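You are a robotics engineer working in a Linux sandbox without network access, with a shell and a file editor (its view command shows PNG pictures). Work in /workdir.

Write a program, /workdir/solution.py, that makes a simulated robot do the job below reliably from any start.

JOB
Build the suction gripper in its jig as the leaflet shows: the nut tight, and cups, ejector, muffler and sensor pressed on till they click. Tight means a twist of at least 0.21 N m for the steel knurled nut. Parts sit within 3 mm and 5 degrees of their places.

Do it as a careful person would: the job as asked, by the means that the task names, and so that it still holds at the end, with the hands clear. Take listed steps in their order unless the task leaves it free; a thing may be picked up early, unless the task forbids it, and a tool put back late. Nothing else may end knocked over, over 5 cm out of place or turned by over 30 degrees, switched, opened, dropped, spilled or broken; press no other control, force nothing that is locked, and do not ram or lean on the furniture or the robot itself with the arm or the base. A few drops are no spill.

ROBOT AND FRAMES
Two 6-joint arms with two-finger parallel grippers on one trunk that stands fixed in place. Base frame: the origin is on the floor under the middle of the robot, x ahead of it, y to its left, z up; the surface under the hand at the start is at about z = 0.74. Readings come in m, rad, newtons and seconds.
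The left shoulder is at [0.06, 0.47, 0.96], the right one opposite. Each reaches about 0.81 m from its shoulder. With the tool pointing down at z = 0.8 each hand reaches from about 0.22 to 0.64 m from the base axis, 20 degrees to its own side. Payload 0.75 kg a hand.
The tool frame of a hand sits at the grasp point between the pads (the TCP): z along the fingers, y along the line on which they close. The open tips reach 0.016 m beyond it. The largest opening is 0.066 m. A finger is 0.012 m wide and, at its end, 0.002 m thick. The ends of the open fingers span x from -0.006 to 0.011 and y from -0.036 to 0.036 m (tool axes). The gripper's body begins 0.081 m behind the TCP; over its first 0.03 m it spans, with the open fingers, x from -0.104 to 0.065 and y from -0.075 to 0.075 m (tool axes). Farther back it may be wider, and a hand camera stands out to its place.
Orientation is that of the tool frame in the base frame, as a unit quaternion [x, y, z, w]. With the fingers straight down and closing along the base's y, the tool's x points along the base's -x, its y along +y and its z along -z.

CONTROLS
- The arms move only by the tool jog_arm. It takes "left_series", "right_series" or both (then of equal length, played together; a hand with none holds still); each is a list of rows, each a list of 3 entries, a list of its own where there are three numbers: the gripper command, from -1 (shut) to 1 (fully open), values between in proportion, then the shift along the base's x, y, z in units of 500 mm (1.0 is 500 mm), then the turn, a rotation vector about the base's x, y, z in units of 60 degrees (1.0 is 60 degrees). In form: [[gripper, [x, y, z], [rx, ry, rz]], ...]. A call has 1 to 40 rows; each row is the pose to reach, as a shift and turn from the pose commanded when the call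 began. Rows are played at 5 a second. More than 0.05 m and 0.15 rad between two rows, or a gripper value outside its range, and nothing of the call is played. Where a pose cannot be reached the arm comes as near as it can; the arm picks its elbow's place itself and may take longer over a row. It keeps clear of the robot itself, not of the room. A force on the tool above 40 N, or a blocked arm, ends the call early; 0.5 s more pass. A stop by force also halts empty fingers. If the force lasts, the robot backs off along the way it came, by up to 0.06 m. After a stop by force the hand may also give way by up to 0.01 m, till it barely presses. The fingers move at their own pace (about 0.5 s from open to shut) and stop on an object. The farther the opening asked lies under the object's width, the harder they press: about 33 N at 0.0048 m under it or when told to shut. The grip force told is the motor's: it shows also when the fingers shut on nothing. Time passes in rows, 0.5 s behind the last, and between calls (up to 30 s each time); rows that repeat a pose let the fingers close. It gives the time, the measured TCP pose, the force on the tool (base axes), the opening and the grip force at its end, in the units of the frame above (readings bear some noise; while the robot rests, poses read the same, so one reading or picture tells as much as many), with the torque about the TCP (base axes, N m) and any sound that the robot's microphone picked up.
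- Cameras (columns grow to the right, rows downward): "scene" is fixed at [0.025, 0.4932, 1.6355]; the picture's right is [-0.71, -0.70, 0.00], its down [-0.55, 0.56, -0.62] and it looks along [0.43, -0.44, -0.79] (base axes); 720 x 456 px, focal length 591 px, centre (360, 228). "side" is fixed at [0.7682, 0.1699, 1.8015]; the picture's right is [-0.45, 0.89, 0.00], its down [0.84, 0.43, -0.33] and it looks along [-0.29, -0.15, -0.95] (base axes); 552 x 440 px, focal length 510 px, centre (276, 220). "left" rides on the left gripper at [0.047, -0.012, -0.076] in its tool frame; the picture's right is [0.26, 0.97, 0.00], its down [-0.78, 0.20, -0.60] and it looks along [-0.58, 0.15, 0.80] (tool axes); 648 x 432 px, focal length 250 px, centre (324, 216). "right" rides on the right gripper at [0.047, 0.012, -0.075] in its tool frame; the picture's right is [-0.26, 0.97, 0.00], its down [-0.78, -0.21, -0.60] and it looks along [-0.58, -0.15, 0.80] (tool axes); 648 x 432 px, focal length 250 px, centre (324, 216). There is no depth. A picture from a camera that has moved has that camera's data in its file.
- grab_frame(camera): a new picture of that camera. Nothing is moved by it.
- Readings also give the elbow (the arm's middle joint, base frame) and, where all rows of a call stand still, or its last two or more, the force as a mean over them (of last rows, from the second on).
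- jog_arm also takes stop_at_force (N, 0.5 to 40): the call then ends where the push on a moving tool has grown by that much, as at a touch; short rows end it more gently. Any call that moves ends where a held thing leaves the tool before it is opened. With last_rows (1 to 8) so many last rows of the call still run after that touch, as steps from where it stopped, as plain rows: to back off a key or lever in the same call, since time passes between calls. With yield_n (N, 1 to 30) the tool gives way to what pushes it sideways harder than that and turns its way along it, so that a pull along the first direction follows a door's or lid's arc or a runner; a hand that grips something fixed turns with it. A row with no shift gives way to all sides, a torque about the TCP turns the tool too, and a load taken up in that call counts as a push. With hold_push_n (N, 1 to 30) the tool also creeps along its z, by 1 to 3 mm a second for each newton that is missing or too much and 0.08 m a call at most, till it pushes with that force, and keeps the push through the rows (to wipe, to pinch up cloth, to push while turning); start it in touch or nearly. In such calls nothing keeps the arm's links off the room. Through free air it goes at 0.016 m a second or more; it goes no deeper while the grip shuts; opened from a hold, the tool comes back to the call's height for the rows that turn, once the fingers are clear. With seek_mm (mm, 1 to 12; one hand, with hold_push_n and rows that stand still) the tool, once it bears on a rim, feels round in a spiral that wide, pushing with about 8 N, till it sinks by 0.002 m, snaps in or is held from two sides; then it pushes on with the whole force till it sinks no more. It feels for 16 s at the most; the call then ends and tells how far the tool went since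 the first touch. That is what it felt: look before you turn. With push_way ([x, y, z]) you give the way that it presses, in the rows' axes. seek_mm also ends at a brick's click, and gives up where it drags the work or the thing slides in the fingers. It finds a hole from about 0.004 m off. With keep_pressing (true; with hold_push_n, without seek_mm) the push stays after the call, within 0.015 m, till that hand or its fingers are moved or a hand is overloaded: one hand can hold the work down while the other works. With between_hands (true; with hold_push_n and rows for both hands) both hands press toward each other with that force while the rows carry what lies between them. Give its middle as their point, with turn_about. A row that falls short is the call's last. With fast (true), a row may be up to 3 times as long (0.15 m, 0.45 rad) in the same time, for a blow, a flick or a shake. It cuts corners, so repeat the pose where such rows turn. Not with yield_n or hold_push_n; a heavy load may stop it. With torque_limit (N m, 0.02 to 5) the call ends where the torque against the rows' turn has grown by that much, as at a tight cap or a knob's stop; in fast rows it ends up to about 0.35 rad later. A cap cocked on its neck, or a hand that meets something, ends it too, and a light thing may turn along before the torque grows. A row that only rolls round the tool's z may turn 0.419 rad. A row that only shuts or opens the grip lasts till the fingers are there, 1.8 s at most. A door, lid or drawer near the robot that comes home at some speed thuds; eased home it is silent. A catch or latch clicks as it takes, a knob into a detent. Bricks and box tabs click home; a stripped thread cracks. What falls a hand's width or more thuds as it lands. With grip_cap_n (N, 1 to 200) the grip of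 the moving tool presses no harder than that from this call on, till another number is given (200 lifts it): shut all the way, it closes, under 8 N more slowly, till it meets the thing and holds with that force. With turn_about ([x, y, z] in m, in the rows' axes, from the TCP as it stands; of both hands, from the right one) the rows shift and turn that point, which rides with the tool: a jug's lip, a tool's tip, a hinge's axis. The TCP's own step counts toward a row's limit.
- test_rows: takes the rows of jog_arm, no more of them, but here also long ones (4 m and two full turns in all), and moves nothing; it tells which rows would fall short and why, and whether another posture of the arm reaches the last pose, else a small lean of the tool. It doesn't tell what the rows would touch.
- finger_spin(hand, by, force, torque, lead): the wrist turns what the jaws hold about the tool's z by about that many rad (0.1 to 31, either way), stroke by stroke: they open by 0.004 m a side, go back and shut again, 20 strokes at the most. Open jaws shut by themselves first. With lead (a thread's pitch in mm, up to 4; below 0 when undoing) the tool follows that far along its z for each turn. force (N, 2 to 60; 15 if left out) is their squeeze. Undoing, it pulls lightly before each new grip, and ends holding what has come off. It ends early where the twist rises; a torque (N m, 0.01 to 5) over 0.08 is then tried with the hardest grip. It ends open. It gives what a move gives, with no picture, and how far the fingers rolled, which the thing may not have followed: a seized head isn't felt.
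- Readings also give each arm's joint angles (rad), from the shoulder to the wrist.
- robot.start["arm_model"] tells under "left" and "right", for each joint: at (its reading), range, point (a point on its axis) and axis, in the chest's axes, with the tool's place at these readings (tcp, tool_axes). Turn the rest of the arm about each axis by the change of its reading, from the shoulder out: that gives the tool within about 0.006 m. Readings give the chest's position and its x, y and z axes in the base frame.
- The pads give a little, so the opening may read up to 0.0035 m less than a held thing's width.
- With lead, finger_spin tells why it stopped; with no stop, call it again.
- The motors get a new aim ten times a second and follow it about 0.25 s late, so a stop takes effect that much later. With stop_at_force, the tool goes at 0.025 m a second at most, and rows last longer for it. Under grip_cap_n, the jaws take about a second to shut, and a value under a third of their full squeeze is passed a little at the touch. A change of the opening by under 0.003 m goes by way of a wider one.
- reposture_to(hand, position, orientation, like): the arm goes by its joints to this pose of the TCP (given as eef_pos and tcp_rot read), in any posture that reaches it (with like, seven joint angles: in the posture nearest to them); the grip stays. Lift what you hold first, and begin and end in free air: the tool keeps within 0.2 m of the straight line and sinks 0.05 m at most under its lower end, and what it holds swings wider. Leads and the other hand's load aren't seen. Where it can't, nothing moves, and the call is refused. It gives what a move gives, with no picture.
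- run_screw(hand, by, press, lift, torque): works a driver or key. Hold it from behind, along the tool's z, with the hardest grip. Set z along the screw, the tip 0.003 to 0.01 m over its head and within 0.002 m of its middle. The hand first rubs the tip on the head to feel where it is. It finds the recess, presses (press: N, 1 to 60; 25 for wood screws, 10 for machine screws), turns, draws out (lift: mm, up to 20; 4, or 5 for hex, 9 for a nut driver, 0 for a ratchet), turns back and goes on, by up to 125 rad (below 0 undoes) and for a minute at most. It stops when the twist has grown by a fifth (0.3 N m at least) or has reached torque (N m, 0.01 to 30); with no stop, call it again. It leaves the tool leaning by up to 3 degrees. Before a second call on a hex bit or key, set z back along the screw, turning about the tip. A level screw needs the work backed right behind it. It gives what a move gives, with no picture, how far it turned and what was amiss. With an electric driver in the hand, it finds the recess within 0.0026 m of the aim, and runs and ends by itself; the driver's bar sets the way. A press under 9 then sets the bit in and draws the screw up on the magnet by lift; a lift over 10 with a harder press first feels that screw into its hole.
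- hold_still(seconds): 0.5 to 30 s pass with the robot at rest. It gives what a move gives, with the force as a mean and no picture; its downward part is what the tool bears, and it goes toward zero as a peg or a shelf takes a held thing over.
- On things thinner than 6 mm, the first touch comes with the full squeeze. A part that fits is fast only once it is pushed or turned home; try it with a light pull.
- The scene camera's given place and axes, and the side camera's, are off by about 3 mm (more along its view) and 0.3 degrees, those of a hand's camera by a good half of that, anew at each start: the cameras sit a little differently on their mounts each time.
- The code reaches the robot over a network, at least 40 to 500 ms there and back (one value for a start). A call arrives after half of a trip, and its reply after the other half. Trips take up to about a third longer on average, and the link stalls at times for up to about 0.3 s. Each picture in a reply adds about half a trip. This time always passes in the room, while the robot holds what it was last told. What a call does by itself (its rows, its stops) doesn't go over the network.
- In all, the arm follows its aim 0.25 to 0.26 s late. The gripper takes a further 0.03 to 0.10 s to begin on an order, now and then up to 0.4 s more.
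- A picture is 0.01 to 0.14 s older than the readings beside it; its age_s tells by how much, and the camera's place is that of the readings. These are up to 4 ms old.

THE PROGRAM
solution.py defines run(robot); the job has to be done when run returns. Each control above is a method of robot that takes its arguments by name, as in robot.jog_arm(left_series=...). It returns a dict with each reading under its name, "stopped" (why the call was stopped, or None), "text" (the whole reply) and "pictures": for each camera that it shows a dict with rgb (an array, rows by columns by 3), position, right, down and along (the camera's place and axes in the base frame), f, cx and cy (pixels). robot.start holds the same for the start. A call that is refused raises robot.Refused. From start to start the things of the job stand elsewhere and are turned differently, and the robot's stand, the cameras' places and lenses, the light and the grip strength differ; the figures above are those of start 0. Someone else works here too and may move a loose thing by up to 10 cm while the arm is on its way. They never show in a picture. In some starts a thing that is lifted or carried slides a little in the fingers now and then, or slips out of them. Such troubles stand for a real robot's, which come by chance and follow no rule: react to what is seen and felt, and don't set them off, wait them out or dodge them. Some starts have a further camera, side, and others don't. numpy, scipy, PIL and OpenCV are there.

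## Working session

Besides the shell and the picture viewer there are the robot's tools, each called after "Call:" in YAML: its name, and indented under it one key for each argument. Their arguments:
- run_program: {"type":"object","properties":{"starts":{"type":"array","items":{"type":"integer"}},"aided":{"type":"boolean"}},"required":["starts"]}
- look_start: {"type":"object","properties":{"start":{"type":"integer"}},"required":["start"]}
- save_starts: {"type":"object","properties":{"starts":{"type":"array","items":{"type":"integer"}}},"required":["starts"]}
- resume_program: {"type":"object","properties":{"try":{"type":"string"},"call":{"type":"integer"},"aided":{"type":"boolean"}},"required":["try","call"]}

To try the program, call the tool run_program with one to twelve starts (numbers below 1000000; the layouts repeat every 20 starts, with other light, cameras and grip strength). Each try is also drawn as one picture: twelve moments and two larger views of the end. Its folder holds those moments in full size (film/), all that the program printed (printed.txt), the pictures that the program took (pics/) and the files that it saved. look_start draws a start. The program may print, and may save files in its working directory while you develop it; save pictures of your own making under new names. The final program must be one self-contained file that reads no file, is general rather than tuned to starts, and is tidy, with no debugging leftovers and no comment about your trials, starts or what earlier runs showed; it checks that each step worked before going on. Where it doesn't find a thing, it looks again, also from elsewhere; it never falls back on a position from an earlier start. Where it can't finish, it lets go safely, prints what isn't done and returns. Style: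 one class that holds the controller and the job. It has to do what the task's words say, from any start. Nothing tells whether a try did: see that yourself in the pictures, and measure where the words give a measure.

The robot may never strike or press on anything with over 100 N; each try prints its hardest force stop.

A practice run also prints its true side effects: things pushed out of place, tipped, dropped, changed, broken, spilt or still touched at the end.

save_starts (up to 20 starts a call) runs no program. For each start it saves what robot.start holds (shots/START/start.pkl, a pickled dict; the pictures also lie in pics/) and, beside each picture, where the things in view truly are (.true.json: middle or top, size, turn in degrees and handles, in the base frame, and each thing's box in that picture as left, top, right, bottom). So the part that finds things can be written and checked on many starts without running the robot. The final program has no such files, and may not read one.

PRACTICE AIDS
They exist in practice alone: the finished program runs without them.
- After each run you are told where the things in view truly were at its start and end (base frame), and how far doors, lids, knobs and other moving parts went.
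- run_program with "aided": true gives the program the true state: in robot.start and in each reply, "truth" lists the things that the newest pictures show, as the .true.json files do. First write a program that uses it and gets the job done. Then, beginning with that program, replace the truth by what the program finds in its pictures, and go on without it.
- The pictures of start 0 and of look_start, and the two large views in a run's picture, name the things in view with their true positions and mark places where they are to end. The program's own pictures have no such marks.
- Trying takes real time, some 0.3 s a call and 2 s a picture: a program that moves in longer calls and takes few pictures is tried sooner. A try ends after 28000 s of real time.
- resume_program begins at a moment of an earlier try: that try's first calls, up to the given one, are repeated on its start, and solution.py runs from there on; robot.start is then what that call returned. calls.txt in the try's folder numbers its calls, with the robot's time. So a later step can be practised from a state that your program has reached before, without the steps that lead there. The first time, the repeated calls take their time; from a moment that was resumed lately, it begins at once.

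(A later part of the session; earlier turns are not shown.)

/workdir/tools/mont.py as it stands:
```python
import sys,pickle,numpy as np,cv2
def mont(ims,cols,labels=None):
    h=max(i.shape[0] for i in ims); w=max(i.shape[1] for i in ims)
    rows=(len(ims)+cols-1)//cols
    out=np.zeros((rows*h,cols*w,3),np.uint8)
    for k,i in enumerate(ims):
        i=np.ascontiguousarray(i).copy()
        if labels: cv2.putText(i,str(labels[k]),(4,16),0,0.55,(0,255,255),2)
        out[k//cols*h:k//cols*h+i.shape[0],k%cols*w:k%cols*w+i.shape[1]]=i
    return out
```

```bash
cd /workdir && cat src/a_head.py src/c_vision.py src/d_shapes.py
```

```text
"""Builds the suction gripper in its jig, in the order of the leaflet.

The arms are soft and their readings are off by degrees, so every grasp and every insertion is steered by the
hand's own camera: models of the jig and the parts are fitted to the edges in its pictures.
"""
from types import SimpleNamespace

import cv2
import numpy as np
from scipy.spatial import ConvexHull
from scipy.spatial.transform import Rotation

MM = 1e-3
DEG = np.pi / 180
UP = np.array([0.0, 0.0, 1.0])


# ---------------------------------------------------------------- poses (4 x 4 matrices)

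def rot_x(a):
    return np.array([[1, 0, 0], [0, np.cos(a), -np.sin(a)], [0, np.sin(a), np.cos(a)]])


def rot_y(a):
    return np.array([[np.cos(a), 0, np.sin(a)], [0, 1, 0], [-np.sin(a), 0, np.cos(a)]])


def rot_z(a):
    return np.array([[np.cos(a), -np.sin(a), 0], [np.sin(a), np.cos(a), 0], [0, 0, 1]])


def pose(position=(0, 0, 0), axes=None):
    T = np.eye(4)
    T[:3, 3] = position
    if axes is not None:
        T[:3, :3] = axes
    return T


def upright(position, yaw=0.0):
    return pose(position, rot_z(yaw))


def inverse(T):
    return pose(-T[:3, :3].T @ T[:3, 3], T[:3, :3].T)


def moved(T, points):
    return np.asarray(points) @ T[:3, :3].T + T[:3, 3]


def shifted(T, shift):
    return pose(T[:3, 3] + shift, T[:3, :3])


def rotation_vector(R):
    return Rotation.from_matrix(R).as_rotvec()


def twist_pose(twist):
    return pose(twist[:3], Rotation.from_rotvec(twist[3:]).as_matrix())


def twist_between(A, B):
    """Shift and turn from pose A to pose B, in A's axes."""
    D = inverse(A) @ B
    return np.r_[D[:3, 3], rotation_vector(D[:3, :3])]


def yaw_of(T):
    return np.arctan2(T[1, 0] - T[0, 1], T[0, 0] + T[1, 1])


def lean_of(T):
    return np.arccos(np.clip(T[2, 2], -1, 1))


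def wrapped(angle, period=2 * np.pi):
    return (angle + period / 2) % period - period / 2


def unit(v):
    return v / (np.linalg.norm(v, axis=-1, keepdims=True) + 1e-12)


def spread(shift_mm, turn_deg):
    """Covariance of a pose from its standard deviations: one number or three for each."""
    return np.diag(np.r_[np.ones(3) * shift_mm * MM, np.ones(3) * turn_deg * DEG] ** 2)


# ---------------------------------------------------------------- convex solids, given in mm

COLOURS = {
    "mat": (62, 90, 90), "plate": (100, 100, 106), "black": (26, 26, 32), "tray": (56, 54, 58),
    "orange": (160, 76, 38), "red": (140, 40, 45), "blue": (50, 95, 150), "yellow": (165, 140, 50),
    "white": (200, 200, 195), "alloy": (118, 118, 118), "steel": (110, 110, 110), "hole": (40, 40, 40),
    "room": (120, 130, 130), "finger": (40, 40, 45),
}
STUFF = {name: k for k, name in enumerate(COLOURS)}
RGB = np.array(list(COLOURS.values()), float)
VIVID = np.isin(list(COLOURS), ["orange", "red", "blue", "yellow"])
FICKLE = np.isin(list(COLOURS), ["steel", "hole", "room"])


def solid(corners, stuff, points=(), steps=(), lathe=None):
    """A convex solid with samples of its sharp edges; a turned one also has an outline that moves with the view."""
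    corners = np.asarray(corners, float) * MM
    planes = np.unique(ConvexHull(corners).equations.round(7), axis=0)
    middle = (corners.min(0) + corners.max(0)) / 2
    return SimpleNamespace(planes=planes, corners=corners, middle=middle, stuff=STUFF[stuff], lathe=lathe,
                           radius=np.linalg.norm(corners - middle, axis=1).max(),
                           points=np.reshape(points, (-1, 3)) * MM, steps=np.reshape(steps, (-1, 3)) * MM)


def block(x, y, z, stuff, foot=True):
    """A box between the given limits. A thin one is a mark; it and one without a foot show only their top."""
    ring = [(x[0], y[0]), (x[1], y[0]), (x[1], y[1]), (x[0], y[1])]
    low, high = ([np.array([*c, level], float) for c in ring] for level in z)
    lines = [(high[k], high[k - 1]) for k in range(4)]
    if foot and z[1] - z[0] > 1:
        lines += [(low[k], low[k - 1]) for k in range(4)] + list(zip(low, high))
    points, steps = [], []
    for a, b in lines:
        count = int(np.ceil(np.linalg.norm(b - a) ** 0.75 - 1e-6))
        points += [a + (b - a) * (k + 0.5) / count for k in range(count)]
        steps += [(b - a) / count] * count
    return solid(low + high, stuff, points, steps)


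def turned(profile, stuff, at=(0, 0), rims=True):
    """Solids turned about z from a profile of (height, radius) pairs."""
    solids = []
    for (z0, r0), (z1, r1) in zip(profile, profile[1:]):
        if z1 <= z0:
            continue
        angles = np.arange(24) * np.pi / 12
        corners = [(at[0] + r * np.cos(a), at[1] + r * np.sin(a), z) for z, r in ((z0, r0), (z1, r1)) for a in angles]
        points, steps = [], []
        for z, r in ([(z0, r0), (z1, r1)] if z1 - z0 > 0.5 else [(z1, r1)]) if rims else []:
            count = 8 * int(np.ceil(r ** 0.6 + 0.3))
            for a in (np.arange(count) + 0.5) * 2 * np.pi / count:
                points.append((at[0] + r * np.cos(a), at[1] + r * np.sin(a), z))
                steps.append(np.array([-np.sin(a), np.cos(a), 0]) * 2 * np.pi * r / count)
        lathe = np.array([*at, z0, r0, z1, r1]) * MM if z1 - z0 > 0.9 else None
        solids.append(solid(corners, stuff, points, steps, lathe))
    return solids


def disc(radius, z, stuff, at=(0, 0)):
    """A round mark or the mouth of a hole, on a face at height z."""
    return turned([(z - 0.1, radius), (z + 0.1, radius)], stuff, at)


def outline(lathe, eye):
    """Samples of the two lines along which a cone's side turns away from the eye."""
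    x, y, z0, r0, z1, r1 = lathe
    across = np.hypot(eye[0] - x, eye[1] - y) + 1e-9
    ratio = (r0 + (r1 - r0) * (eye[2] - z0) / (z1 - z0)) / across
    if abs(ratio) >= 1:
        return np.zeros((0, 3)), np.zeros((0, 3))
    count = int(np.ceil((z1 - z0) / (1.2 * MM) - 1e-6))
    points, steps = [], []
    for angle in np.arctan2(eye[1] - y, eye[0] - x) + np.arccos(ratio) * np.array([1, -1]):
        a = np.array([x + r0 * np.cos(angle), y + r0 * np.sin(angle), z0])
        b = np.array([x + r1 * np.cos(angle), y + r1 * np.sin(angle), z1])
        points.append(a + (b - a) * ((np.arange(count) + 0.5) / count)[:, None])
        steps.append(np.tile((b - a) / count, (count, 1)))
    return np.vstack(points), np.vstack(steps)


# ---------------------------------------------------------------- bodies and views

def body(shape, T, cov=None, parent=None, name=""):
    """Solids at a pose T in their parent's axes (or the room's), which is uncertain by cov in their own."""
    return SimpleNamespace(shape=shape, T=T, cov=cov, parent=parent, name=name)


def placed(thing):
    return thing.T if thing.parent is None else placed(thing.parent) @ thing.T


def rides_on(thing, other):
    return thing is not None and (thing is other or rides_on(thing.parent, other))


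def make_view(picture, camera):
    image = picture["rgb"].astype(np.float32)
    return SimpleNamespace(image=image, camera=camera, f=picture["f"], slopes={},
                           centre=np.array([picture["cx"], picture["cy"]]) - 0.5,
                           light=cv2.GaussianBlur(image.mean(2), (0, 0), 3.0) + 0.25 * float(image.mean()))


def project(view, points):
    local = moved(inverse(placed(view.camera)), points)
    depth = np.maximum(local[..., 2:], 1e-4)
    return view.centre + view.f * local[..., :2] / depth, depth[..., 0]


def sight_lines(view, pixels):
    local = np.c_[(np.reshape(pixels, (-1, 2)) - view.centre) / view.f, np.ones(np.size(pixels) // 2)]
    return unit(local) @ placed(view.camera)[:3, :3].T


def on_level(view, pixels, z):
    eye, lines = placed(view.camera)[:3, 3], sight_lines(view, pixels)
    return eye + lines * ((z - eye[2]) / np.minimum(lines[:, 2], -1e-3))[:, None]


def inside(view, pixels, margin=4):
    height, width = view.image.shape[:2]
    return np.all((pixels > margin) & (pixels < [width - 1 - margin, height - 1 - margin]), axis=-1)


def sample(image, pixels):
    grid = pixels.astype(np.float32)
    grid = grid if grid.ndim == 3 else grid[:, None]
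    values = cv2.remap(image, grid, None, cv2.INTER_LINEAR, borderMode=cv2.BORDER_REPLICATE)
    return values if pixels.ndim == 3 else values[:, 0]


def cast(eye, lines, bodies):
    """Distance, stuff and surface normal of what each sight line meets first."""
    depth, normal = np.full(len(lines), np.inf), np.tile(UP, (len(lines), 1))
    near_mat = (lines[:, 2] < 0) & (np.hypot(lines[:, 0], lines[:, 1]) * (eye[2] - 0.74) < -0.22 * lines[:, 2])
    stuff = np.where(near_mat | (lines[:, 2] < -0.5), STUFF["mat"], STUFF["room"])
    for thing in bodies:
        T = placed(thing)
        origin, local = moved(inverse(T), eye), lines @ T[:3, :3]
        for part in thing.shape:
            offset = part.middle - origin
            near = np.flatnonzero(offset @ offset - (local @ offset) ** 2 < part.radius ** 2)
            if len(near) == 0:
                continue
            slope = local[near] @ part.planes[:, :3].T
            reach = -(part.planes[:, :3] @ origin + part.planes[:, 3]) / np.where(slope == 0, 1e-12, slope)
            entries = np.where(slope < 0, reach, -np.inf)
            entry = entries.max(1)
            hit = (entry > 0) & (entry < np.where(slope >= 0, reach, np.inf).min(1)) & (entry < depth[near])
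            depth[near[hit]], stuff[near[hit]] = entry[hit], part.stuff
            normal[near[hit]] = part.planes[entries[hit].argmax(1), :3] @ T[:3, :3].T
    return depth, stuff, normal


def edge_pixels(view, edges):
    """Where the edge samples lie in the room and in the picture, their normals there, and their lengths."""
    points, ends = np.empty((2, len(edges.points), 3))
    for k, thing in enumerate(edges.bodies):
        own, T = edges.owner == k, placed(thing)
        points[own], ends[own] = moved(T, edges.points[own]), moved(T, edges.points[own] + 0.1 * edges.steps[own])
    pixels = project(view, points)[0]
    along = (project(view, ends)[0] - pixels) * 10
    return points, pixels, unit(along)[:, ::-1] * [1, -1], np.linalg.norm(along, axis=1)


def keep_edges(edges, chosen):
    for key, value in vars(edges).items():
        if isinstance(value, np.ndarray):
            setattr(edges, key, value[chosen])


def visible_edges(view, bodies, others):
    """The edges of the bodies that should show, each with the change of colour to expect across it."""
    eye = placed(view.camera)[:3, 3]
    found = []
    for k, thing in enumerate(bodies):
        local_eye = moved(inverse(placed(thing)), eye)
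        for part in thing.shape:
            found.append((part.points, part.steps, k))
            if part.lathe is not None:
                found.append((*outline(part.lathe, local_eye), k))
    edges = SimpleNamespace(bodies=bodies, points=np.vstack([f[0] for f in found]),
                            steps=np.vstack([f[1] for f in found]),
                            owner=np.concatenate([np.full(len(f[0]), f[2]) for f in found]))
    points, pixels, _, _ = edge_pixels(view, edges)
    keep_edges(edges, inside(view, pixels) & (project(view, points)[1] > 0.02))
    scene = list(bodies) + [b for b in others if not any(b is own for own in bodies)]
    points = edge_pixels(view, edges)[0]
    keep_edges(edges, cast(eye, unit(points - eye), scene)[0] > np.linalg.norm(points - eye, axis=1) - 0.8 * MM)
    points, pixels, normals, lengths = edge_pixels(view, edges)
    sides = [cast(eye, sight_lines(view, pixels + side * normals), scene) for side in (-0.9, 0.9, -2.5, 2.5)]
    (depth_a, a, normal_a), (depth_b, b, normal_b) = sides[:2]
    crease = (np.sum(normal_a * normal_b, 1) < 0.6) | (np.abs(np.minimum(depth_a, 9) - np.minimum(depth_b, 9)) > 0.012)
    change = RGB[b] - RGB[a]
    vivid = VIVID[a] | VIVID[b]
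    change -= change.mean(1, keepdims=True) * np.where(vivid | (np.abs(change.mean(1)) < 42), 0.92, 0.0)[:, None]
    grey_pair = ~vivid & (np.ptp(change, axis=1) < 10) & (np.abs(change.mean(1)) < 10)
    darkest = (a == STUFF["black"]) | (b == STUFF["black"])
    change[darkest & ~vivid] = np.where(a == STUFF["black"], 1.0, -1.0)[darkest & ~vivid, None]
    edges.signed = (a != b) & (vivid | darkest | ~(FICKLE[a] | FICKLE[b] | grey_pair))
    edges.filter = np.where(edges.signed[:, None], unit(change), 3 ** -0.5)
    crowded = (sides[2][1] != a) | (sides[3][1] != b)
    edges.weight = np.minimum(lengths / 3, 1) * np.where(a == b, 0.3, 1) * np.where(crowded, 0.4, 1)
    edges.outer = a != b
    distance = np.linalg.norm(points - eye, axis=1)
    by_finger = np.any([(side[1] == STUFF["finger"]) & ((side[0] < distance) | ~vivid) for side in sides], axis=0)
    keep_edges(edges, ((a != b) | (crease & (a != STUFF["black"]))) & ~by_finger)
    return edges


def contrast(edges, slopes, light):
    """How strongly the colour slopes (samples x places x rgb) look like the expected edges."""
    along = np.einsum("npc,nc->np", slopes, edges.filter)
    return np.where(edges.signed[:, None], along, np.linalg.norm(slopes, axis=2)) / light


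def pixel_jacobian(view, edges, points, free):
    """How the samples move in the picture (samples x 2 x 6 per free body) as the free bodies shift and turn."""
    C = placed(view.camera)
    local = moved(inverse(C), points)
    lens = np.zeros((len(points), 2, 3))
    lens[:, 0, 0] = lens[:, 1, 1] = 1
    lens[:, :, 2] = -local[:, :2] / local[:, 2:]
    lens = (lens * (view.f / local[:, 2])[:, None, None]) @ C[:3, :3].T
    blocks = []
    for thing in free:
        T = placed(thing)
        sign = np.array([rides_on(b, thing) for b in edges.bodies], float)[edges.owner] - rides_on(view.camera, thing)
        shift = lens @ T[:3, :3] * sign[:, None, None]
        blocks += [shift, np.cross(moved(inverse(T), points)[:, None], shift)]
    return np.concatenate(blocks, axis=2)


def nearest_edges(view, edges, pixels, normals, doubt):
    """For each sample the offset (pixels, along its normal) and strength of the likeliest edge in the picture."""
    span = int(np.clip(np.ceil(2.5 * doubt.max()), 3, 14))
    offsets = np.arange(-span - 1, span + 1.1, 0.5)
    places = pixels[:, None] + offsets[:, None] * normals[:, None]
    sideways = normals[:, None, ::-1] * [1, -1]
    profile = sum(sample(view.image, places + k * sideways) for k in (-1, 0, 1)) / 3
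    strength = contrast(edges, (profile[:, 3:] - profile[:, :-3]) / 1.5, sample(view.light, pixels)[:, None])
    strength = (strength[:, 1:] + strength[:, :-1]) / 2
    before, here, after, offsets = strength[:, :-2], strength[:, 1:-1], strength[:, 2:], offsets[3:-3]
    merit = np.where((here >= before) & (here > after) & (here > 0), np.abs(here) ** 0.7, 0)
    merit = merit * np.exp(-0.5 * (offsets / doubt[:, None]) ** 2)
    rows, best = np.arange(len(pixels)), merit.argmax(1)
    before, here, after = before[rows, best], here[rows, best], after[rows, best]
    fine = np.clip(0.25 * (before - after) / np.minimum(before - 2 * here + after, -1e-9), -0.25, 0.25)
    return offsets[best] + fine, np.where(merit[rows, best] > 0, here, 0)


def prior_information(free):
    information = np.zeros((6 * len(free),) * 2)
    for k, thing in enumerate(free):
        information[6 * k:6 * k + 6, 6 * k:6 * k + 6] = np.linalg.inv(thing.cov + 1e-13 * np.eye(6))
    return information


def refine(sightings, free, priors, doubts):
    """Pulls the free bodies to where their edges lie on those of the pictures; gives the joint covariance."""
    prior = prior_information(free)
    for doubt in doubts:
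        hessian = prior.copy()
        pull = prior @ np.concatenate([twist_between(b.T, T) for b, T in zip(free, priors)])
        for view, edges in sightings:
            if len(edges.points) == 0:
                continue
            points, pixels, normals, _ = edge_pixels(view, edges)
            offset, strength = nearest_edges(view, edges, pixels, normals, np.full(len(pixels), doubt + 0.6))
            clear = strength ** 2 / (strength ** 2 + 0.035 ** 2) * inside(view, pixels, 2)
            weight = edges.weight * clear / (1 + (offset / doubt) ** 2) / max(1.2, doubt) ** 2
            J = np.einsum("nk,nkj->nj", normals, pixel_jacobian(view, edges, points, free))
            hessian += J.T @ (J * weight[:, None])
            pull += J.T @ (weight * offset)
            edges.offset, edges.match = offset, clear * np.exp(-0.5 * (offset / 0.9) ** 2)
        step = np.linalg.solve(hessian, pull)
        for k, thing in enumerate(free):
            thing.T = thing.T @ twist_pose(step[6 * k:6 * k + 6])
    return np.linalg.inv(hessian)


def coarse_guesses(view, edges, free, count):
    """The best few steps of the free bodies, from a grid over the ways in which their edges may be displaced."""
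    few = SimpleNamespace(**vars(edges))
    share = np.cumsum(edges.weight * np.where(edges.signed, 1, 0.5))
    keep_edges(few, np.searchsorted(share, (np.arange(220) + 0.5) / 220 * share[-1]))
    points, pixels, normals, _ = edge_pixels(view, few)
    root = np.linalg.cholesky(np.linalg.inv(prior_information(free)))
    J = pixel_jacobian(view, few, points, free) @ root
    _, sizes, ways = np.linalg.svd(np.einsum("nk,nkj->nj", normals, J) / np.sqrt(len(pixels)), full_matrices=False)
    pitch = 1.0
    while np.prod(2 * np.floor(2.8 * sizes[:4] / pitch) + 1) > 6000:
        pitch *= 1.15
    halves = np.floor(2.8 * sizes[:4] / pitch)
    axes = [np.arange(-n, n + 1) * pitch / max(size, 1e-9) for n, size in zip(halves, sizes)]
    grid = np.stack(np.meshgrid(*axes, indexing="ij"), -1).reshape(-1, 4)
    grid = grid[np.linalg.norm(grid, axis=1) < 3.3]
    blur = round(max(0.8, 0.6 * pitch), 1)
    smooth = cv2.GaussianBlur(view.image, (0, 0), blur)
    places = pixels[:, None] + np.einsum("nkj,gj->ngk", J @ ways[:4].T, grid)
    slopes = sum(sample(cv2.Sobel(smooth, cv2.CV_32F, 1 - k, k, scale=0.125), places) * normals[:, k, None, None]
                 for k in (0, 1))
    strength = contrast(few, slopes, sample(view.light, places)) * np.hypot(blur, 1) * inside(view, places, 1)
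    merit = np.tanh(np.maximum(strength, -0.02) / 0.12).mean(0) - 0.004 * np.sum(grid ** 2, 1)
    guesses = []
    while len(guesses) < count and merit.max() > -1:
        best = grid[merit.argmax()]
        guesses.append(root @ ways[:4].T @ best)
        merit[np.linalg.norm((grid - best) * sizes[:4], axis=1) < max(2.5, 1.8 * pitch)] = -1
    return guesses, pitch


def support(edges, thing=None):
    """The share of a body's expected outline that the picture bears out, and how much of it there is."""
    weight = edges.weight * np.where(edges.outer, 1, 0.3)
    if thing is not None:
        weight = weight * np.array([b is thing for b in edges.bodies])[edges.owner]
    total = weight.sum()
    return (float(weight @ edges.match / total) if total > 0 else 0.0), float(total)


def align(view, bodies, free, others, count=4):
    """Searches the free bodies' uncertainty for the poses at which the picture shows these bodies best."""
    priors = [b.T for b in free]
    edges = visible_edges(view, bodies, others)
    if edges.weight.sum() < 4:
        return 0.0
    guesses, pitch = coarse_guesses(view, edges, free, count)
    information, results = prior_information(free), []
    for guess in guesses:
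        for k, thing in enumerate(free):
            thing.T = priors[k] @ twist_pose(guess[6 * k:6 * k + 6])
        refine([(view, edges)], free, priors, np.geomspace(max(1.2, pitch), 0.7, 7))
        step = np.concatenate([twist_between(T, b.T) for b, T in zip(free, priors)])
        results.append((support(edges)[0] - 0.004 * step @ information @ step, [b.T for b in free]))
    merit, poses = max(results, key=lambda result: result[0])
    for thing, T in zip(free, poses):
        thing.T = T
    return merit


# ---------------------------------------------------------------- the things, in mm from the middle of their foot

FINGER = ([(-5, 3.3, 16.5), (7.2, 0.8, 17), (0, 0.2, 15.6), (8.6, 0.4, 15.1), (-28, 8, -63), (27, 8, -65),
           (-29, 20, -59), (25, 28, -54)],
          [(28.3, 8.5, -49), (28, 26, -47.6), (32.2, 8, -54), (28, 28, -54), (31.4, 8.3, -65), (28, 26, -60),
           (25, 8.4, -73), (13, 26, -72), (-22, 9, -76), (-22, 30, -76), (20.5, 7.6, -43), (18, 26, -46)])


def fingers(opening):
    return [solid((np.array(part) + [0, opening / MM / 2, 0]) * [1, side, 1], "finger")
            for part in FINGER for side in (1, -1)]
```

```bash
cd /workdir && cat tools/kin.py tools/base.py tools/dev.py tools/dimfit.py tools/fit_all.py
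```

```text
import numpy as np
from scipy.spatial.transform import Rotation as Rot
def rx(a): c,s=np.cos(a),np.sin(a); return np.array([[1,0,0],[0,c,-s],[0,s,c]])
def ry(a): c,s=np.cos(a),np.sin(a); return np.array([[c,0,s],[0,1,0],[-s,0,c]])
def rz(a): c,s=np.cos(a),np.sin(a); return np.array([[c,-s,0],[s,c,0],[0,0,1]])
R0=np.array([[0,0,1.],[0,1,0],[-1,0,0]])
UP=np.array([0.05955,0,0.3]); FORE=0.3; HAND=0.1998
SHO={'left':np.array([0.06,0.47,0.96]),'right':np.array([0.06,-0.47,0.96])}
SG={'left':np.array([-1,1,1,-1,1,-1.]),'right':np.ones(6)}
def joints(h,r): return np.array(r[h+'_joint angles'])[[0,1,3,4,5,6]]*SG[h]
def fk(h,q):
    A=rz(q[0])@ry(q[1]); B=A@ry(q[2]-np.pi/2); R=B@rx(q[3])@ry(q[4])@rx(q[5])@R0
    return SHO[h]+A@UP+B[:,0]*FORE+R[:,2]*HAND,R
def ik(h,p,R):
    w=p-HAND*R[:,2]-SHO[h]; a=np.arctan2(w[1],w[0]); r=np.hypot(w[0],w[1]); d=np.linalg.norm(w); L=np.linalg.norm(UP); e=np.arctan2(UP[0],UP[2])
    bend=np.arccos(np.clip((d*d-L*L-FORE**2)/(2*L*FORE),-1,1))
    q2=np.arctan2(r,w[2])-np.arctan2(FORE*np.sin(bend),L+FORE*np.cos(bend))-e; q3=bend+e
    M=(rz(a)@ry(q2+q3-np.pi/2)).T@R@R0.T
    q5=np.arccos(np.clip(M[0,0],-1,1))
    return np.array([a,q2,q3,np.arctan2(M[1,0],-M[2,0]),q5,np.arctan2(M[0,1],M[0,2])])
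import numpy as np, cv2, pickle, time
from scipy.spatial.transform import Rotation as Rot
DOWN=np.array([[-1.,0,0],[0,1,0],[0,0,-1]])
def Rz(a): return Rot.from_euler('z',a,degrees=True).as_matrix()
def Ry(a): return Rot.from_euler('y',a,degrees=True).as_matrix()
def Rx(a): return Rot.from_euler('x',a,degrees=True).as_matrix()
class B:
    def __init__(s,robot):
        s.r=robot; s.last=robot.start; s.log=[]
        s.cmd={h:[np.array(s.last[h+'_eef_pos']),Rot.from_quat(s.last[h+'_tcp_rot']).as_matrix()] for h in('left','right')}
        s.g={'left':1.,'right':1.}
    def pose(s,h): return np.array(s.last[h+'_eef_pos']),Rot.from_quat(s.last[h+'_tcp_rot']).as_matrix()
    def move(s,h,p,R=None,g=None,step=0.04,hold=0,**kw):
        p0,R0=s.cmd[h]; p=np.array(p,float)
        if R is None: R=R0
        if g is not None: s.g[h]=g
        rv=Rot.from_matrix(R@R0.T).as_rotvec()
        n=int(max(1,np.ceil(np.linalg.norm(p-p0)/step),np.ceil(np.linalg.norm(rv)/0.14)))
        rows=[[s.g[h],list((p-p0)*(i/n)/0.5),list(rv*(i/n)/(np.pi/3))] for i in range(1,n+1)]
        rows+= [rows[-1]]*hold
        s.last=s.r.jog_arm(**{h+'_series':rows},**kw)
        s.cmd[h]=[p,R]
        q,Q=s.pose(h)
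        print(h,'cmd',p.round(4),'err mm',((q-p)*1e3).round(1),'rot',np.degrees(Rot.from_matrix(Q@R.T).as_rotvec()).round(2),s.last['stopped'],'F',s.last[h+'_force'],list(s.last['pictures']))
        return s.last
    def snap(s,cam,tag=''):
        r=s.r.grab_frame(camera=cam)
        d={k:v for k,v in s.last.items() if k!='pictures'}
        d.update(pic=r['pictures'][cam],cam=cam,tag=tag,truth=r.get('truth'))
        s.log.append(d); return r['pictures'][cam]
    def save(s): pickle.dump(s.log,open('log.pkl','wb'))
SH={'left':np.array([0.06,0.47,0.96]),'right':np.array([0.06,-0.47,0.96])}
def cam_mount(b,h):
    c=b.r.start['pictures'][h]; p=np.array(b.r.start[h+'_eef_pos']); R=Rot.from_quat(b.r.start[h+'_tcp_rot']).as_matrix()
    return R.T@(np.array(c['position'])-p), R.T@np.array([c['right'],c['down'],c['along']]).T
def reach(h,p,R): return np.linalg.norm(p-0.2*R[:,2]-SH[h])
def view_pose(b,h,target,dist,az,el,px=(324,216),roll=0):
    """camera at dist from target; it looks along azimuth az and el below the horizon; target at pixel px"""
    cp,CR=cam_mount(b,h)
    d=Rz(az)@Ry(el)@np.array([1.,0,0])
    up=Rz(az)@Ry(el)@np.array([0,0,1.])
    W=np.array([np.cross(up,d),up,d]).T
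    W=W@Rz(roll)
    v=np.array([(px[0]-324)/250.3,(px[1]-216)/250.3,1]); v/=np.linalg.norm(v)
    A=Rot.align_vectors([[0,0,1]],[v])[0].as_matrix()
    R=W@A@CR.T
    p=np.array(target)-d*dist-R@cp
    return p,R
def tool(az,tilt,roll=0): return Rz(az)@Ry(-tilt)@DOWN@Rz(roll)
def radial(h,p): return np.degrees(np.arctan2(p[1]-SH[h][1],p[0]-SH[h][0]))
import sys,pickle,json,glob
sys.path.insert(0,'/workdir/tools')
from mont import mont
from plot import plot
for _f in sorted(glob.glob('/workdir/src/[a-e]_*.py')): exec(compile(open(_f).read(),_f,'exec'))
np.set_printoptions(linewidth=200,suppress=True,precision=3)
def cam_pose(c):
    R=np.array([c['right'],c['down'],c['along']],float).T; u,_,v=np.linalg.svd(R); return pose(c['position'],u@v)
def overlay(view,edges,zoom=2,crop=None,flip=True):
    im=cv2.resize(np.clip(view.image*min(2.0,110/view.image.mean()),0,255).astype(np.uint8)[...,::-1],None,fx=zoom,fy=zoom,interpolation=cv2.INTER_CUBIC)
    for e in (edges if isinstance(edges,list) else [edges]):
        if len(e.points)==0: continue
        px=edge_pixels(view,e)[1]; m=getattr(e,'match',np.zeros(len(px)))
        for p,k,s in zip(px,m,e.signed):
            cv2.circle(im,tuple(((p+0.5)*zoom*16-8).astype(int)),12 if zoom>2 else 9,(0,255,0) if k>0.4 else ((0,0,255) if s else (255,0,255)),-1,cv2.LINE_AA,4)
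    if crop is not None:
        (x,y),w,h=crop; x0=int(np.clip(x-w/2,0,view.image.shape[1]-w));y0=int(np.clip(y-h/2,0,view.image.shape[0]-h))
        im=im[int(y0*zoom):int((y0+h)*zoom),int(x0*zoom):int((x0+w)*zoom)]
    return im[::-1,::-1] if flip else im
exec(open('/workdir/tools/dev.py').read())
MOUNT={}
def mount(h,start=0):
    if h not in MOUNT:
        Ts=[]
        for s in range(20):
            S=pickle.load(open(f'/workdir/shots/{s}/start.pkl','rb'))
            Ts.append(inverse(pose(S[h+'_eef_pos'],Rotation.from_quat(S[h+'_tcp_rot']).as_matrix()))@cam_pose(S['pictures'][h]))
        Ts=np.array(Ts); MOUNT[h]=pose(Ts[:,:3,3].mean(0),Rotation.from_matrix(Ts[:,:3,:3]).mean().as_matrix()); MOUNT[h+'sd']=Ts[:,:3,3].std(0)
    return MOUNT[h]
def hand_view(l,cov=None):
    h=l['cam']; M=mount(h)
    hand=body(fingers(l[h+'_opening']),cam_pose(l['pic'])@inverse(M),spread(6,2.5) if cov is None else cov)
    cam=body([],M,None,hand); v=make_view(l['pic'],cam); v.hand=hand; v.T0=hand.T.copy(); v.l=l
    return v
def dimfit(builders,P,views,things,free_things,fixed=(),its=6,sig=2.0,doubts=(1.2,1.0,0.8,0.7,0.7,0.7,0.7,0.7,0.7),others=()):
    """builders: name->func(P); things: name->body; views have .hand free"""
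    names=[k for k in P if k not in fixed]; P0=dict(P); pri=[b.T.copy() for b in free_things]
    def raw(v,PP,shapes):
        eye=placed(v.camera)[:3,3]; out=[]
        for n,t in things.items():
            le=moved(inverse(placed(t)),eye)
            for part in shapes[n]:
                out.append(part.points)
                if part.lathe is not None: out.append(outline(part.lathe,le)[0])
        return out
    for it in range(its):
        shapes={n:builders[t.name](P) for n,t in things.items()}
        for n,t in things.items(): t.shape=shapes[n]
        var={}
        for k in names:
            Q=dict(P);Q[k]+=1e-3; cache={t.name:None for t in things.values()}; cache={n:builders[n](Q) for n in cache}; var[k]={n:cache[t.name] for n,t in things.items()}
        nv=len(views);nf=len(free_things);N=len(names)+6*nv+6*nf
        H=np.zeros((N,N));g=np.zeros(N)
        for i,k in enumerate(names): H[i,i]+=1/sig**2; g[i]+=(P0[k]-P[k])/sig**2
        for j,(b,T) in enumerate(list(zip([v.hand for v in views],[v.T0 for v in views]))+list(zip(free_things,pri))):
            s=slice(len(names)+6*j,len(names)+6*j+6); I=prior_information([b]); H[s,s]+=I; g[s]+=I@twist_between(b.T,T)
        for j,v in enumerate(views):
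            B=list(things.values()); e=visible_edges(v,B,[v.hand]+list(others)); v.e=e
            if len(e.points)==0: continue
            base=raw(v,P,shapes); allp=np.vstack(base)
            own=np.concatenate([np.full(sum(len(p.points)+(len(outline(p.lathe,moved(inverse(placed(t)),placed(v.camera)[:3,3]))[0]) if p.lathe is not None else 0) for p in t.shape),k) for k,t in enumerate(B)])
            from scipy.spatial import cKDTree
            idx=cKDTree(np.c_[allp,own]).query(np.c_[e.points,e.owner])[1]
            pts,px,nm,_=edge_pixels(v,e); d=doubts[it]
            off,st=nearest_edges(v,e,px,nm,np.full(len(px),d+0.6)); clear=st**2/(st**2+0.035**2)
            w=e.weight*clear/(1+(off/d)**2); e.match=clear*np.exp(-0.5*(off/0.9)**2); e.offset=off
            J=np.zeros((len(px),N)); Jp=np.einsum('nk,nkj->nj',nm,pixel_jacobian(v,e,pts,[v.hand]+free_things))
            J[:,len(names)+6*j:len(names)+6*j+6]=Jp[:,:6]; J[:,len(names)+6*nv:]=Jp[:,6:]
            for i,k in enumerate(names):
                alt=raw(v,P,var[k]); dp=np.vstack([(a-b if a.shape==b.shape else b*0) for a,b in zip(alt,base)])[idx]
                e2=SimpleNamespace(**vars(e)); e2.points=e.points+dp
                J[:,i]=np.sum((edge_pixels(v,e2)[1]-px)*nm,1)/1e-3
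            H+=J.T@(J*w[:,None]); g+=J.T@(w*off)
        x=np.linalg.solve(H,g); sd=np.sqrt(np.diag(np.linalg.inv(H)))
        for i,k in enumerate(names): P[k]+=x[i]
        for j,b in enumerate([v.hand for v in views]+free_things): b.T=b.T@twist_pose(x[len(names)+6*j:len(names)+6*j+6])
    print(' '.join(f'{k}={P[k]:.2f}({sd[i]:.2f})' for i,k in enumerate(names)))
    for n,t in things.items(): t.shape=builders[t.name](P)
    return P
exec(open('/workdir/tools/dimfit.py').read())
L=pickle.load(open('runs/005_start0/log.pkl','rb'))
def mark(x,y,z,st): return block(x,y,(z-.1,z+.1),st)
def jig(P):
    g=SimpleNamespace(**P);t=8
    s=[block((-g.hx,g.hx),(-g.hy,g.hy),(t-.5,t),'plate'),block((-g.hx+.3,g.hx-.3),(-g.hy+.3,g.hy-.3),(0,t-.5),'hole',False),mark((g.lx0,g.lx1),(-g.ly,g.ly),t,'white')]
    for x,y in((g.sl,90),(-g.sl,90),(g.sr,-90),(-g.sr,-90)): s+=turned([(t,g.R),(t+g.sh,g.R)],'black',(x,y))
    for k in(1,-1):
        b=(-g.pl,g.pl)
        for a,z in((sorted((k*g.pi,k*g.po)),(t,t+g.ph-1.5)),(sorted((k*(g.pi+1.5),k*g.po)),(t+g.ph-1.5,t+g.ph))):
            s+=[block(a,b,z,'black'),block(b,a,z,'black')]
        for m in(1,-1): s+=turned([(t,g.br),(t+g.bh,g.br)],'steel',(k*g.bx,m*g.by))
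    return s
def frame(P):
    g=SimpleNamespace(**P);t=g.ft
    s=[block((-g.fw,g.fw),(-g.fy0,g.fy1),(0,t),'orange'),block((-g.fl,g.fl),(g.fy1,g.fe1),(0,t),'orange'),block((-g.fr,g.fr),(-g.fe0,-g.fy0),(0,t),'orange')]
    for at in((48,90),(-48,90),(31,-90),(-31,-90)): s+=disc(g.fh,t,'hole',at)
    s+=disc(g.fc,t,'hole')
    s+=[mark((-g.ex,g.ex),(g.ey-g.ew,g.ey+g.ew),t,'black'),mark((-g.sx,g.sx),(g.sy-g.sw,g.sy+g.sw),t,'yellow')]
    for y,p,q in((g.ey,g.p1,g.p2),(g.sy,g.p3,g.p4)):
        s+=turned([(t,g.pr1),(t+5.8,g.pr1),(t+7,g.pr1-1.2)],'steel',(p,y))+turned([(t,g.pr2),(t+5.8,g.pr2),(t+7,g.pr2-1.2)],'steel',(q,y))
    return s
def flange(P):
    g=SimpleNamespace(**P)
    return turned([(g.z0,28),(g.z1,28),(g.z1,g.hr),(g.z2,g.hr)],'alloy')+turned([(g.z2,g.st),(52.5,g.st),(54,g.st-1.5)],'steel')
def nut(P):
    g=SimpleNamespace(**P); return turned([(0,g.nr),(g.nh,g.nr)],'steel')+disc(g.ni,g.nh,'hole')
def ejector(P):
    g=SimpleNamespace(**P); return [block((-g.el,g.el),(-12,12),(0,g.eh),'black'),mark((g.l0,g.l1),(-g.lw,g.lw),g.eh,'white'),block((-g.el-14,-g.el),(-5,5),(g.fz-5,g.fz+5),'finger',False)]+disc(g.er,g.eh,'hole',(g.ep,0))
def sensor(P):
    g=SimpleNamespace(**P); return [block((-g.sl_,g.sl_),(-g.sw_,g.sw_),(0,g.sh_),'yellow'),mark((g.d0,g.d1),(-g.dw,g.dw),g.sh_,'black')]+disc(g.kr,g.sh_+.3,'hole',(g.kx,g.ky))+disc(g.kr,g.sh_+.3,'hole',(g.kx,-g.ky))
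def muffler(P):
    g=SimpleNamespace(**P); return [block((-g.mb,g.mb),(-g.mb,g.mb),(0,g.mh),'black')]+turned([(g.mh,g.mr),(g.m0,g.mr)],'black')+turned([(g.m0,g.mr),(g.m1-1.5,g.mr),(g.m1,g.mr-1.5)],'white')
def tray(P):
    g=SimpleNamespace(**P)
    s=[block((g.tx0,g.tx1),(-g.ty,g.ty),(7.5,8),'tray'),block((g.tx0+.3,g.tx1-.3),(-g.ty+.3,g.ty-.3),(0,7.5),'hole',False)]
    for y in(-82.5,-27.5,27.5,82.5):
        s+=turned([(8,g.tr),(8+g.th,g.tr)],'hole',(60,y))+turned([(8,8),(8+g.bz,8),(8+g.bz,g.sr_),(8+g.tz,g.sr_),(70,g.tip)],'steel',(60,y))
        s+=turned([(8,g.vr),(28,g.vr)],'red',(0,y))+disc(g.vi,28,'hole',(0,y))
        s+=turned([(8,g.c0),(8+g.cz0,g.c0),(8+g.cz1,g.c1),(8+g.cz2,g.c2),(8+g.cz3,g.c3),(8+g.cz4,g.c4),(39,g.c5),(40,g.c5)],'blue',(-60,y))
    return s
B=dict(jig=jig,frame=frame,flange=flange,nut=nut,ejector=ejector,sensor=sensor,muffler=muffler,tray=tray)
PP=dict(jig=dict(hx=75.8,hy=122,sl=48,sr=31,R=12.7,sh=21.2,po=23.2,pi=16,pl=20,ph=7.6,lx0=-68,lx1=-56,ly=35.2,bx=66.7,by=113,br=4.1,bh=2.8),
 frame=dict(ft=8,fw=22,fy0=76,fy1=76,fe0=104,fe1=104,fl=61,fr=44,fh=5,fc=6,ex=18,ew=11,ey=52,sx=17,sw=12,sy=-52,p1=-10,p2=10,p3=-10,p4=10,pr1=3.5,pr2=2.5),
 flange=dict(z0=8,z1=19,z2=35,hr=20,st=5),nut=dict(nr=16,nh=15,ni=5.5),
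 ejector=dict(el=18,eh=25,l0=-15,l1=-5,lw=9,fz=13,er=4,ep=8),sensor=dict(sl_=17,sw_=13,sh_=22,d0=0,d1=14,dw=9,kr=2.3,kx=-9,ky=5.5),
 muffler=dict(mb=18,mh=16,mr=7,m0=20,m1=44),
 tray=dict(tx0=-90,tx1=90,ty=115,tr=12,th=5,bz=20,sr_=4,tz=59,tip=2.5,vr=9,vi=4.6,c0=8,cz0=13,cz1=16,c1=13,cz2=19,c2=11,cz3=23,c3=14,cz4=26,c4=11,c5=15.5))
flat=lambda xy,yaw: spread([xy,xy,.01],[.01,.01,yaw])
POS=dict(jig=([.535,.03,.74],0),frame=([.606,-.197,.754],-3),flange=([.415,-.173,.74],21),nut=([.403,-.247,.74],0),ejector=([.4705,-.2977,.74],-22),sensor=([.467,-.403,.74],-8),muffler=([.654,-.378,.74],40),tray=([.535,.356,.74],0))
VI=dict(jig=list(range(27,40))+[4],frame=[2,6,22,23,24,25,26,28,30,32],flange=[2,3,4,5,8],nut=[2,6,7,8,9],ejector=[9,10,11,12,13,16],sensor=[9,14,15,16,17],muffler=[14,18,19,20,21],tray=list(range(40,50)))
out=[]
for n in sys.argv[1:]:
    P=PP[n]; T=body(B[n](P),upright(POS[n][0],POS[n][1]*DEG),flat(.01,.01),name=n)
    V=[hand_view(L[i],spread(4,0.8)) for i in VI[n]]
    for v in V:
        v.hand.T=v.T0=v.T0@twist_pose(np.array([1.5,5.5,0,.8,-.6,1.4] if v.l['cam']=='right' else [0,1,0,.9,-1,-1.9])*([MM]*3+[DEG]*3))
    fr=[]
    if n in('sensor','muffler','ejector'):
        T.cov=flat(5,12); align(V[1],[T],[T],[V[1].hand]); T.cov=flat(3,4); fr=[T]
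    for k in range(2):
        for v in V: v.hand.T=v.T0; align(v,[T],[v.hand],[v.hand])
        dimfit(B,P,V,{n:T},fr,its=6,doubts=(2.5,2,1.5,1,.7,.7) if k==0 else (1,.8,.7,.7,.7,.7),fixed=('fz',))
    print(n,[round(support(v.e)[0],2) for v in V],T.T[:3,3],yaw_of(T.T)/DEG)
    for v in (V[1:4] if n not in('tray','frame') else [V[i] for i in(2,4,9)]):
        if n in('tray','frame','jig'): out.append(overlay(v,v.e,1.8,((324,140),290,220)))
        else: out.append(overlay(v,v.e,3,(edge_pixels(v,v.e)[1].mean(0),174,132 if n!='flange' else 150))[:400])
cv2.imwrite('v/a.png',mont(out,3))
```

View /workdir/start0/pics/000_scene.png

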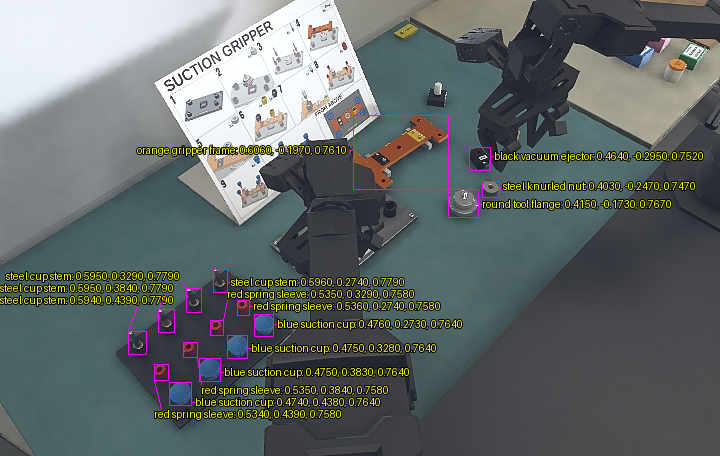

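```bash
cd /workdir && time python3 tools/fit_all.py nut ejector sensor muffler; ls v; cat shots/0/pics/*scene*.true.json | head -80
```

```text
nr=15.62(0.20) nh=14.79(0.28) ni=5.42(0.09)
nr=15.61(0.20) nh=14.79(0.28) ni=5.42(0.09)
nut [0.73, 0.78, 0.72, 0.71, 0.73] [ 0.403 -0.247  0.74 ] 0.0
el=19.05(0.10) eh=24.93(0.22) l0=-15.22(0.15) l1=-6.59(0.13) lw=8.48(0.09) er=5.36(0.11) ep=6.35(0.17)
el=19.06(0.10) eh=24.94(0.22) l0=-15.24(0.15) l1=-6.61(0.13) lw=8.49(0.09) er=5.36(0.11) ep=6.33(0.17)
ejector [0.88, 0.85, 0.82, 0.81, 0.88, 0.77] [ 0.472 -0.297  0.74 ] -22.667775210591568
sl_=17.68(0.22) sw_=12.81(0.16) sh_=23.23(0.31) d0=-0.07(0.11) d1=12.37(0.19) dw=9.76(0.14) kr=2.53(0.07) kx=-9.64(0.17) ky=5.95(0.11)
sl_=17.72(0.22) sw_=12.82(0.16) sh_=23.34(0.31) d0=-0.08(0.12) d1=12.38(0.19) dw=9.78(0.14) kr=2.53(0.07) kx=-9.67(0.17) ky=5.96(0.11)
sensor [0.82, 0.95, 0.91, 0.93, 0.94] [ 0.47 -0.4   0.74] -10.363072106230145
mb=19.76(0.24) mh=14.71(0.35) mr=7.70(0.10) m0=19.89(0.33) m1=45.20(0.53)
mb=19.98(0.24) mh=13.86(0.33) mr=7.79(0.10) m0=19.18(0.30) m1=44.65(0.51)
muffler [0.79, 0.82, 0.79, 0.85, 0.86] [ 0.663 -0.385  0.74 ] 33.32884624791401
a.png
b.png
sc0.png
sc12.png
sc18.png
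sc6.png
{"time_s": 0.0, "things": [{"name": "round tool flange", "centre": [0.415, -0.173, 0.767], "size": [0.056, 0.056, 0.054], "yaw": -69.0, "tilt": 0, "foot_top_z": [0.74, 0.794], "box": [448, 189, 478, 217]}, {"name": "orange gripper frame", "centre": [0.606, -0.197, 0.761], "size": [0.208, 0.122, 0.015], "yaw": -93.0, "tilt": 0, "foot_top_z": [0.754, 0.769], "box": [353, 115, 448, 189]}, {"name": "steel cup stem", "centre": [0.594, 0.439, 0.779], "size": [0.016, 0.016, 0.062], "yaw": -90.0, "tilt": 0, "foot_top_z": [0.748, 0.81], "box": [128, 331, 146, 354]}, {"name": "red spring sleeve", "centre": [0.534, 0.439, 0.758], "size": [0.018, 0.017, 0.02], "yaw": -90.0, "tilt": 0, "foot_top_z": [0.748, 0.768], "box": [154, 364, 168, 380]}, {"name": "steel cup stem", "centre": [0.595, 0.384, 0.779], "size": [0.016, 0.016, 0.062], "yaw": -90.0, "tilt": 0, "foot_top_z": [0.748, 0.81], "box": [158, 309, 174, 332]}, {"name": "red spring sleeve", "centre": [0.535, 0.384, 0.758], "size": [0.018, 0.017, 0.02], "yaw": -90.0, "tilt": 0, "foot_top_z": [0.748, 0.768], "box": [183, 342, 197, 357]}, {"name": "steel cup stem", "centre": [0.595, 0.329, 0.779], "size": [0.016, 0.016, 0.062], "yaw": -90.0, "tilt": 0, "foot_top_z": [0.748, 0.81], "box": [186, 288, 201, 312]}, {"name": "red spring sleeve", "centre": [0.535, 0.329, 0.758], "size": [0.018, 0.017, 0.02], "yaw": -90.0, "tilt": 0, "foot_top_z": [0.748, 0.768], "box": [210, 320, 223, 335]}, {"name": "steel cup stem", "centre": [0.596, 0.274, 0.779], "size": [0.016, 0.016, 0.062], "yaw": -90.0, "tilt": 0, "foot_top_z": [0.748, 0.81], "box": [213, 269, 227, 292]}, {"name": "red spring sleeve", "centre": [0.536, 0.274, 0.758], "size": [0.018, 0.017, 0.02], "yaw": -90.0, "tilt": 0, "foot_top_z": [0.748, 0.768], "box": [237, 300, 249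, 315]}, {"name": "blue suction cup", "centre": [0.474, 0.438, 0.764], "size": [0.031, 0.031, 0.032], "yaw": -90.0, "tilt": 0, "foot_top_z": [0.748, 0.78], "box": [169, 382, 191, 405]}, {"name": "blue suction cup", "centre": [0.475, 0.383, 0.764], "size": [0.031, 0.031, 0.032], "yaw": -90.0, "tilt": 0, "foot_top_z": [0.748, 0.78], "box": [199, 358, 220, 381]}, {"name": "blue suction cup", "centre": [0.475, 0.328, 0.764], "size": [0.031, 0.031, 0.032], "yaw": -90.0, "tilt": 0, "foot_top_z": [0.748, 0.78], "box": [227, 335, 247, 358]}, {"name": "blue suction cup", "centre": [0.476, 0.273, 0.764], "size": [0.031, 0.031, 0.032], "yaw": -90.0, "tilt": 0, "foot_top_z": [0.748, 0.78], "box": [254, 314, 273, 336]}, {"name": "steel knurled nut", "centre": [0.403, -0.247, 0.747], "size": [0.032, 0.032, 0.015], "yaw": -90.0, "tilt": 0, "foot_top_z": [0.74, 0.755], "box": [482, 181, 499, 197]}, {"name": "black vacuum ejector", "centre": [0.464, -0.295, 0.752], "size": [0.024, 0.05, 0.025], "yaw": -112.0, "tilt": 0, "foot_top_z": [0.74, 0.765], "box": [469, 147, 490, 170]}]}
real	0m9.887s
user	0m9.297s
sys	0m0.670s
```

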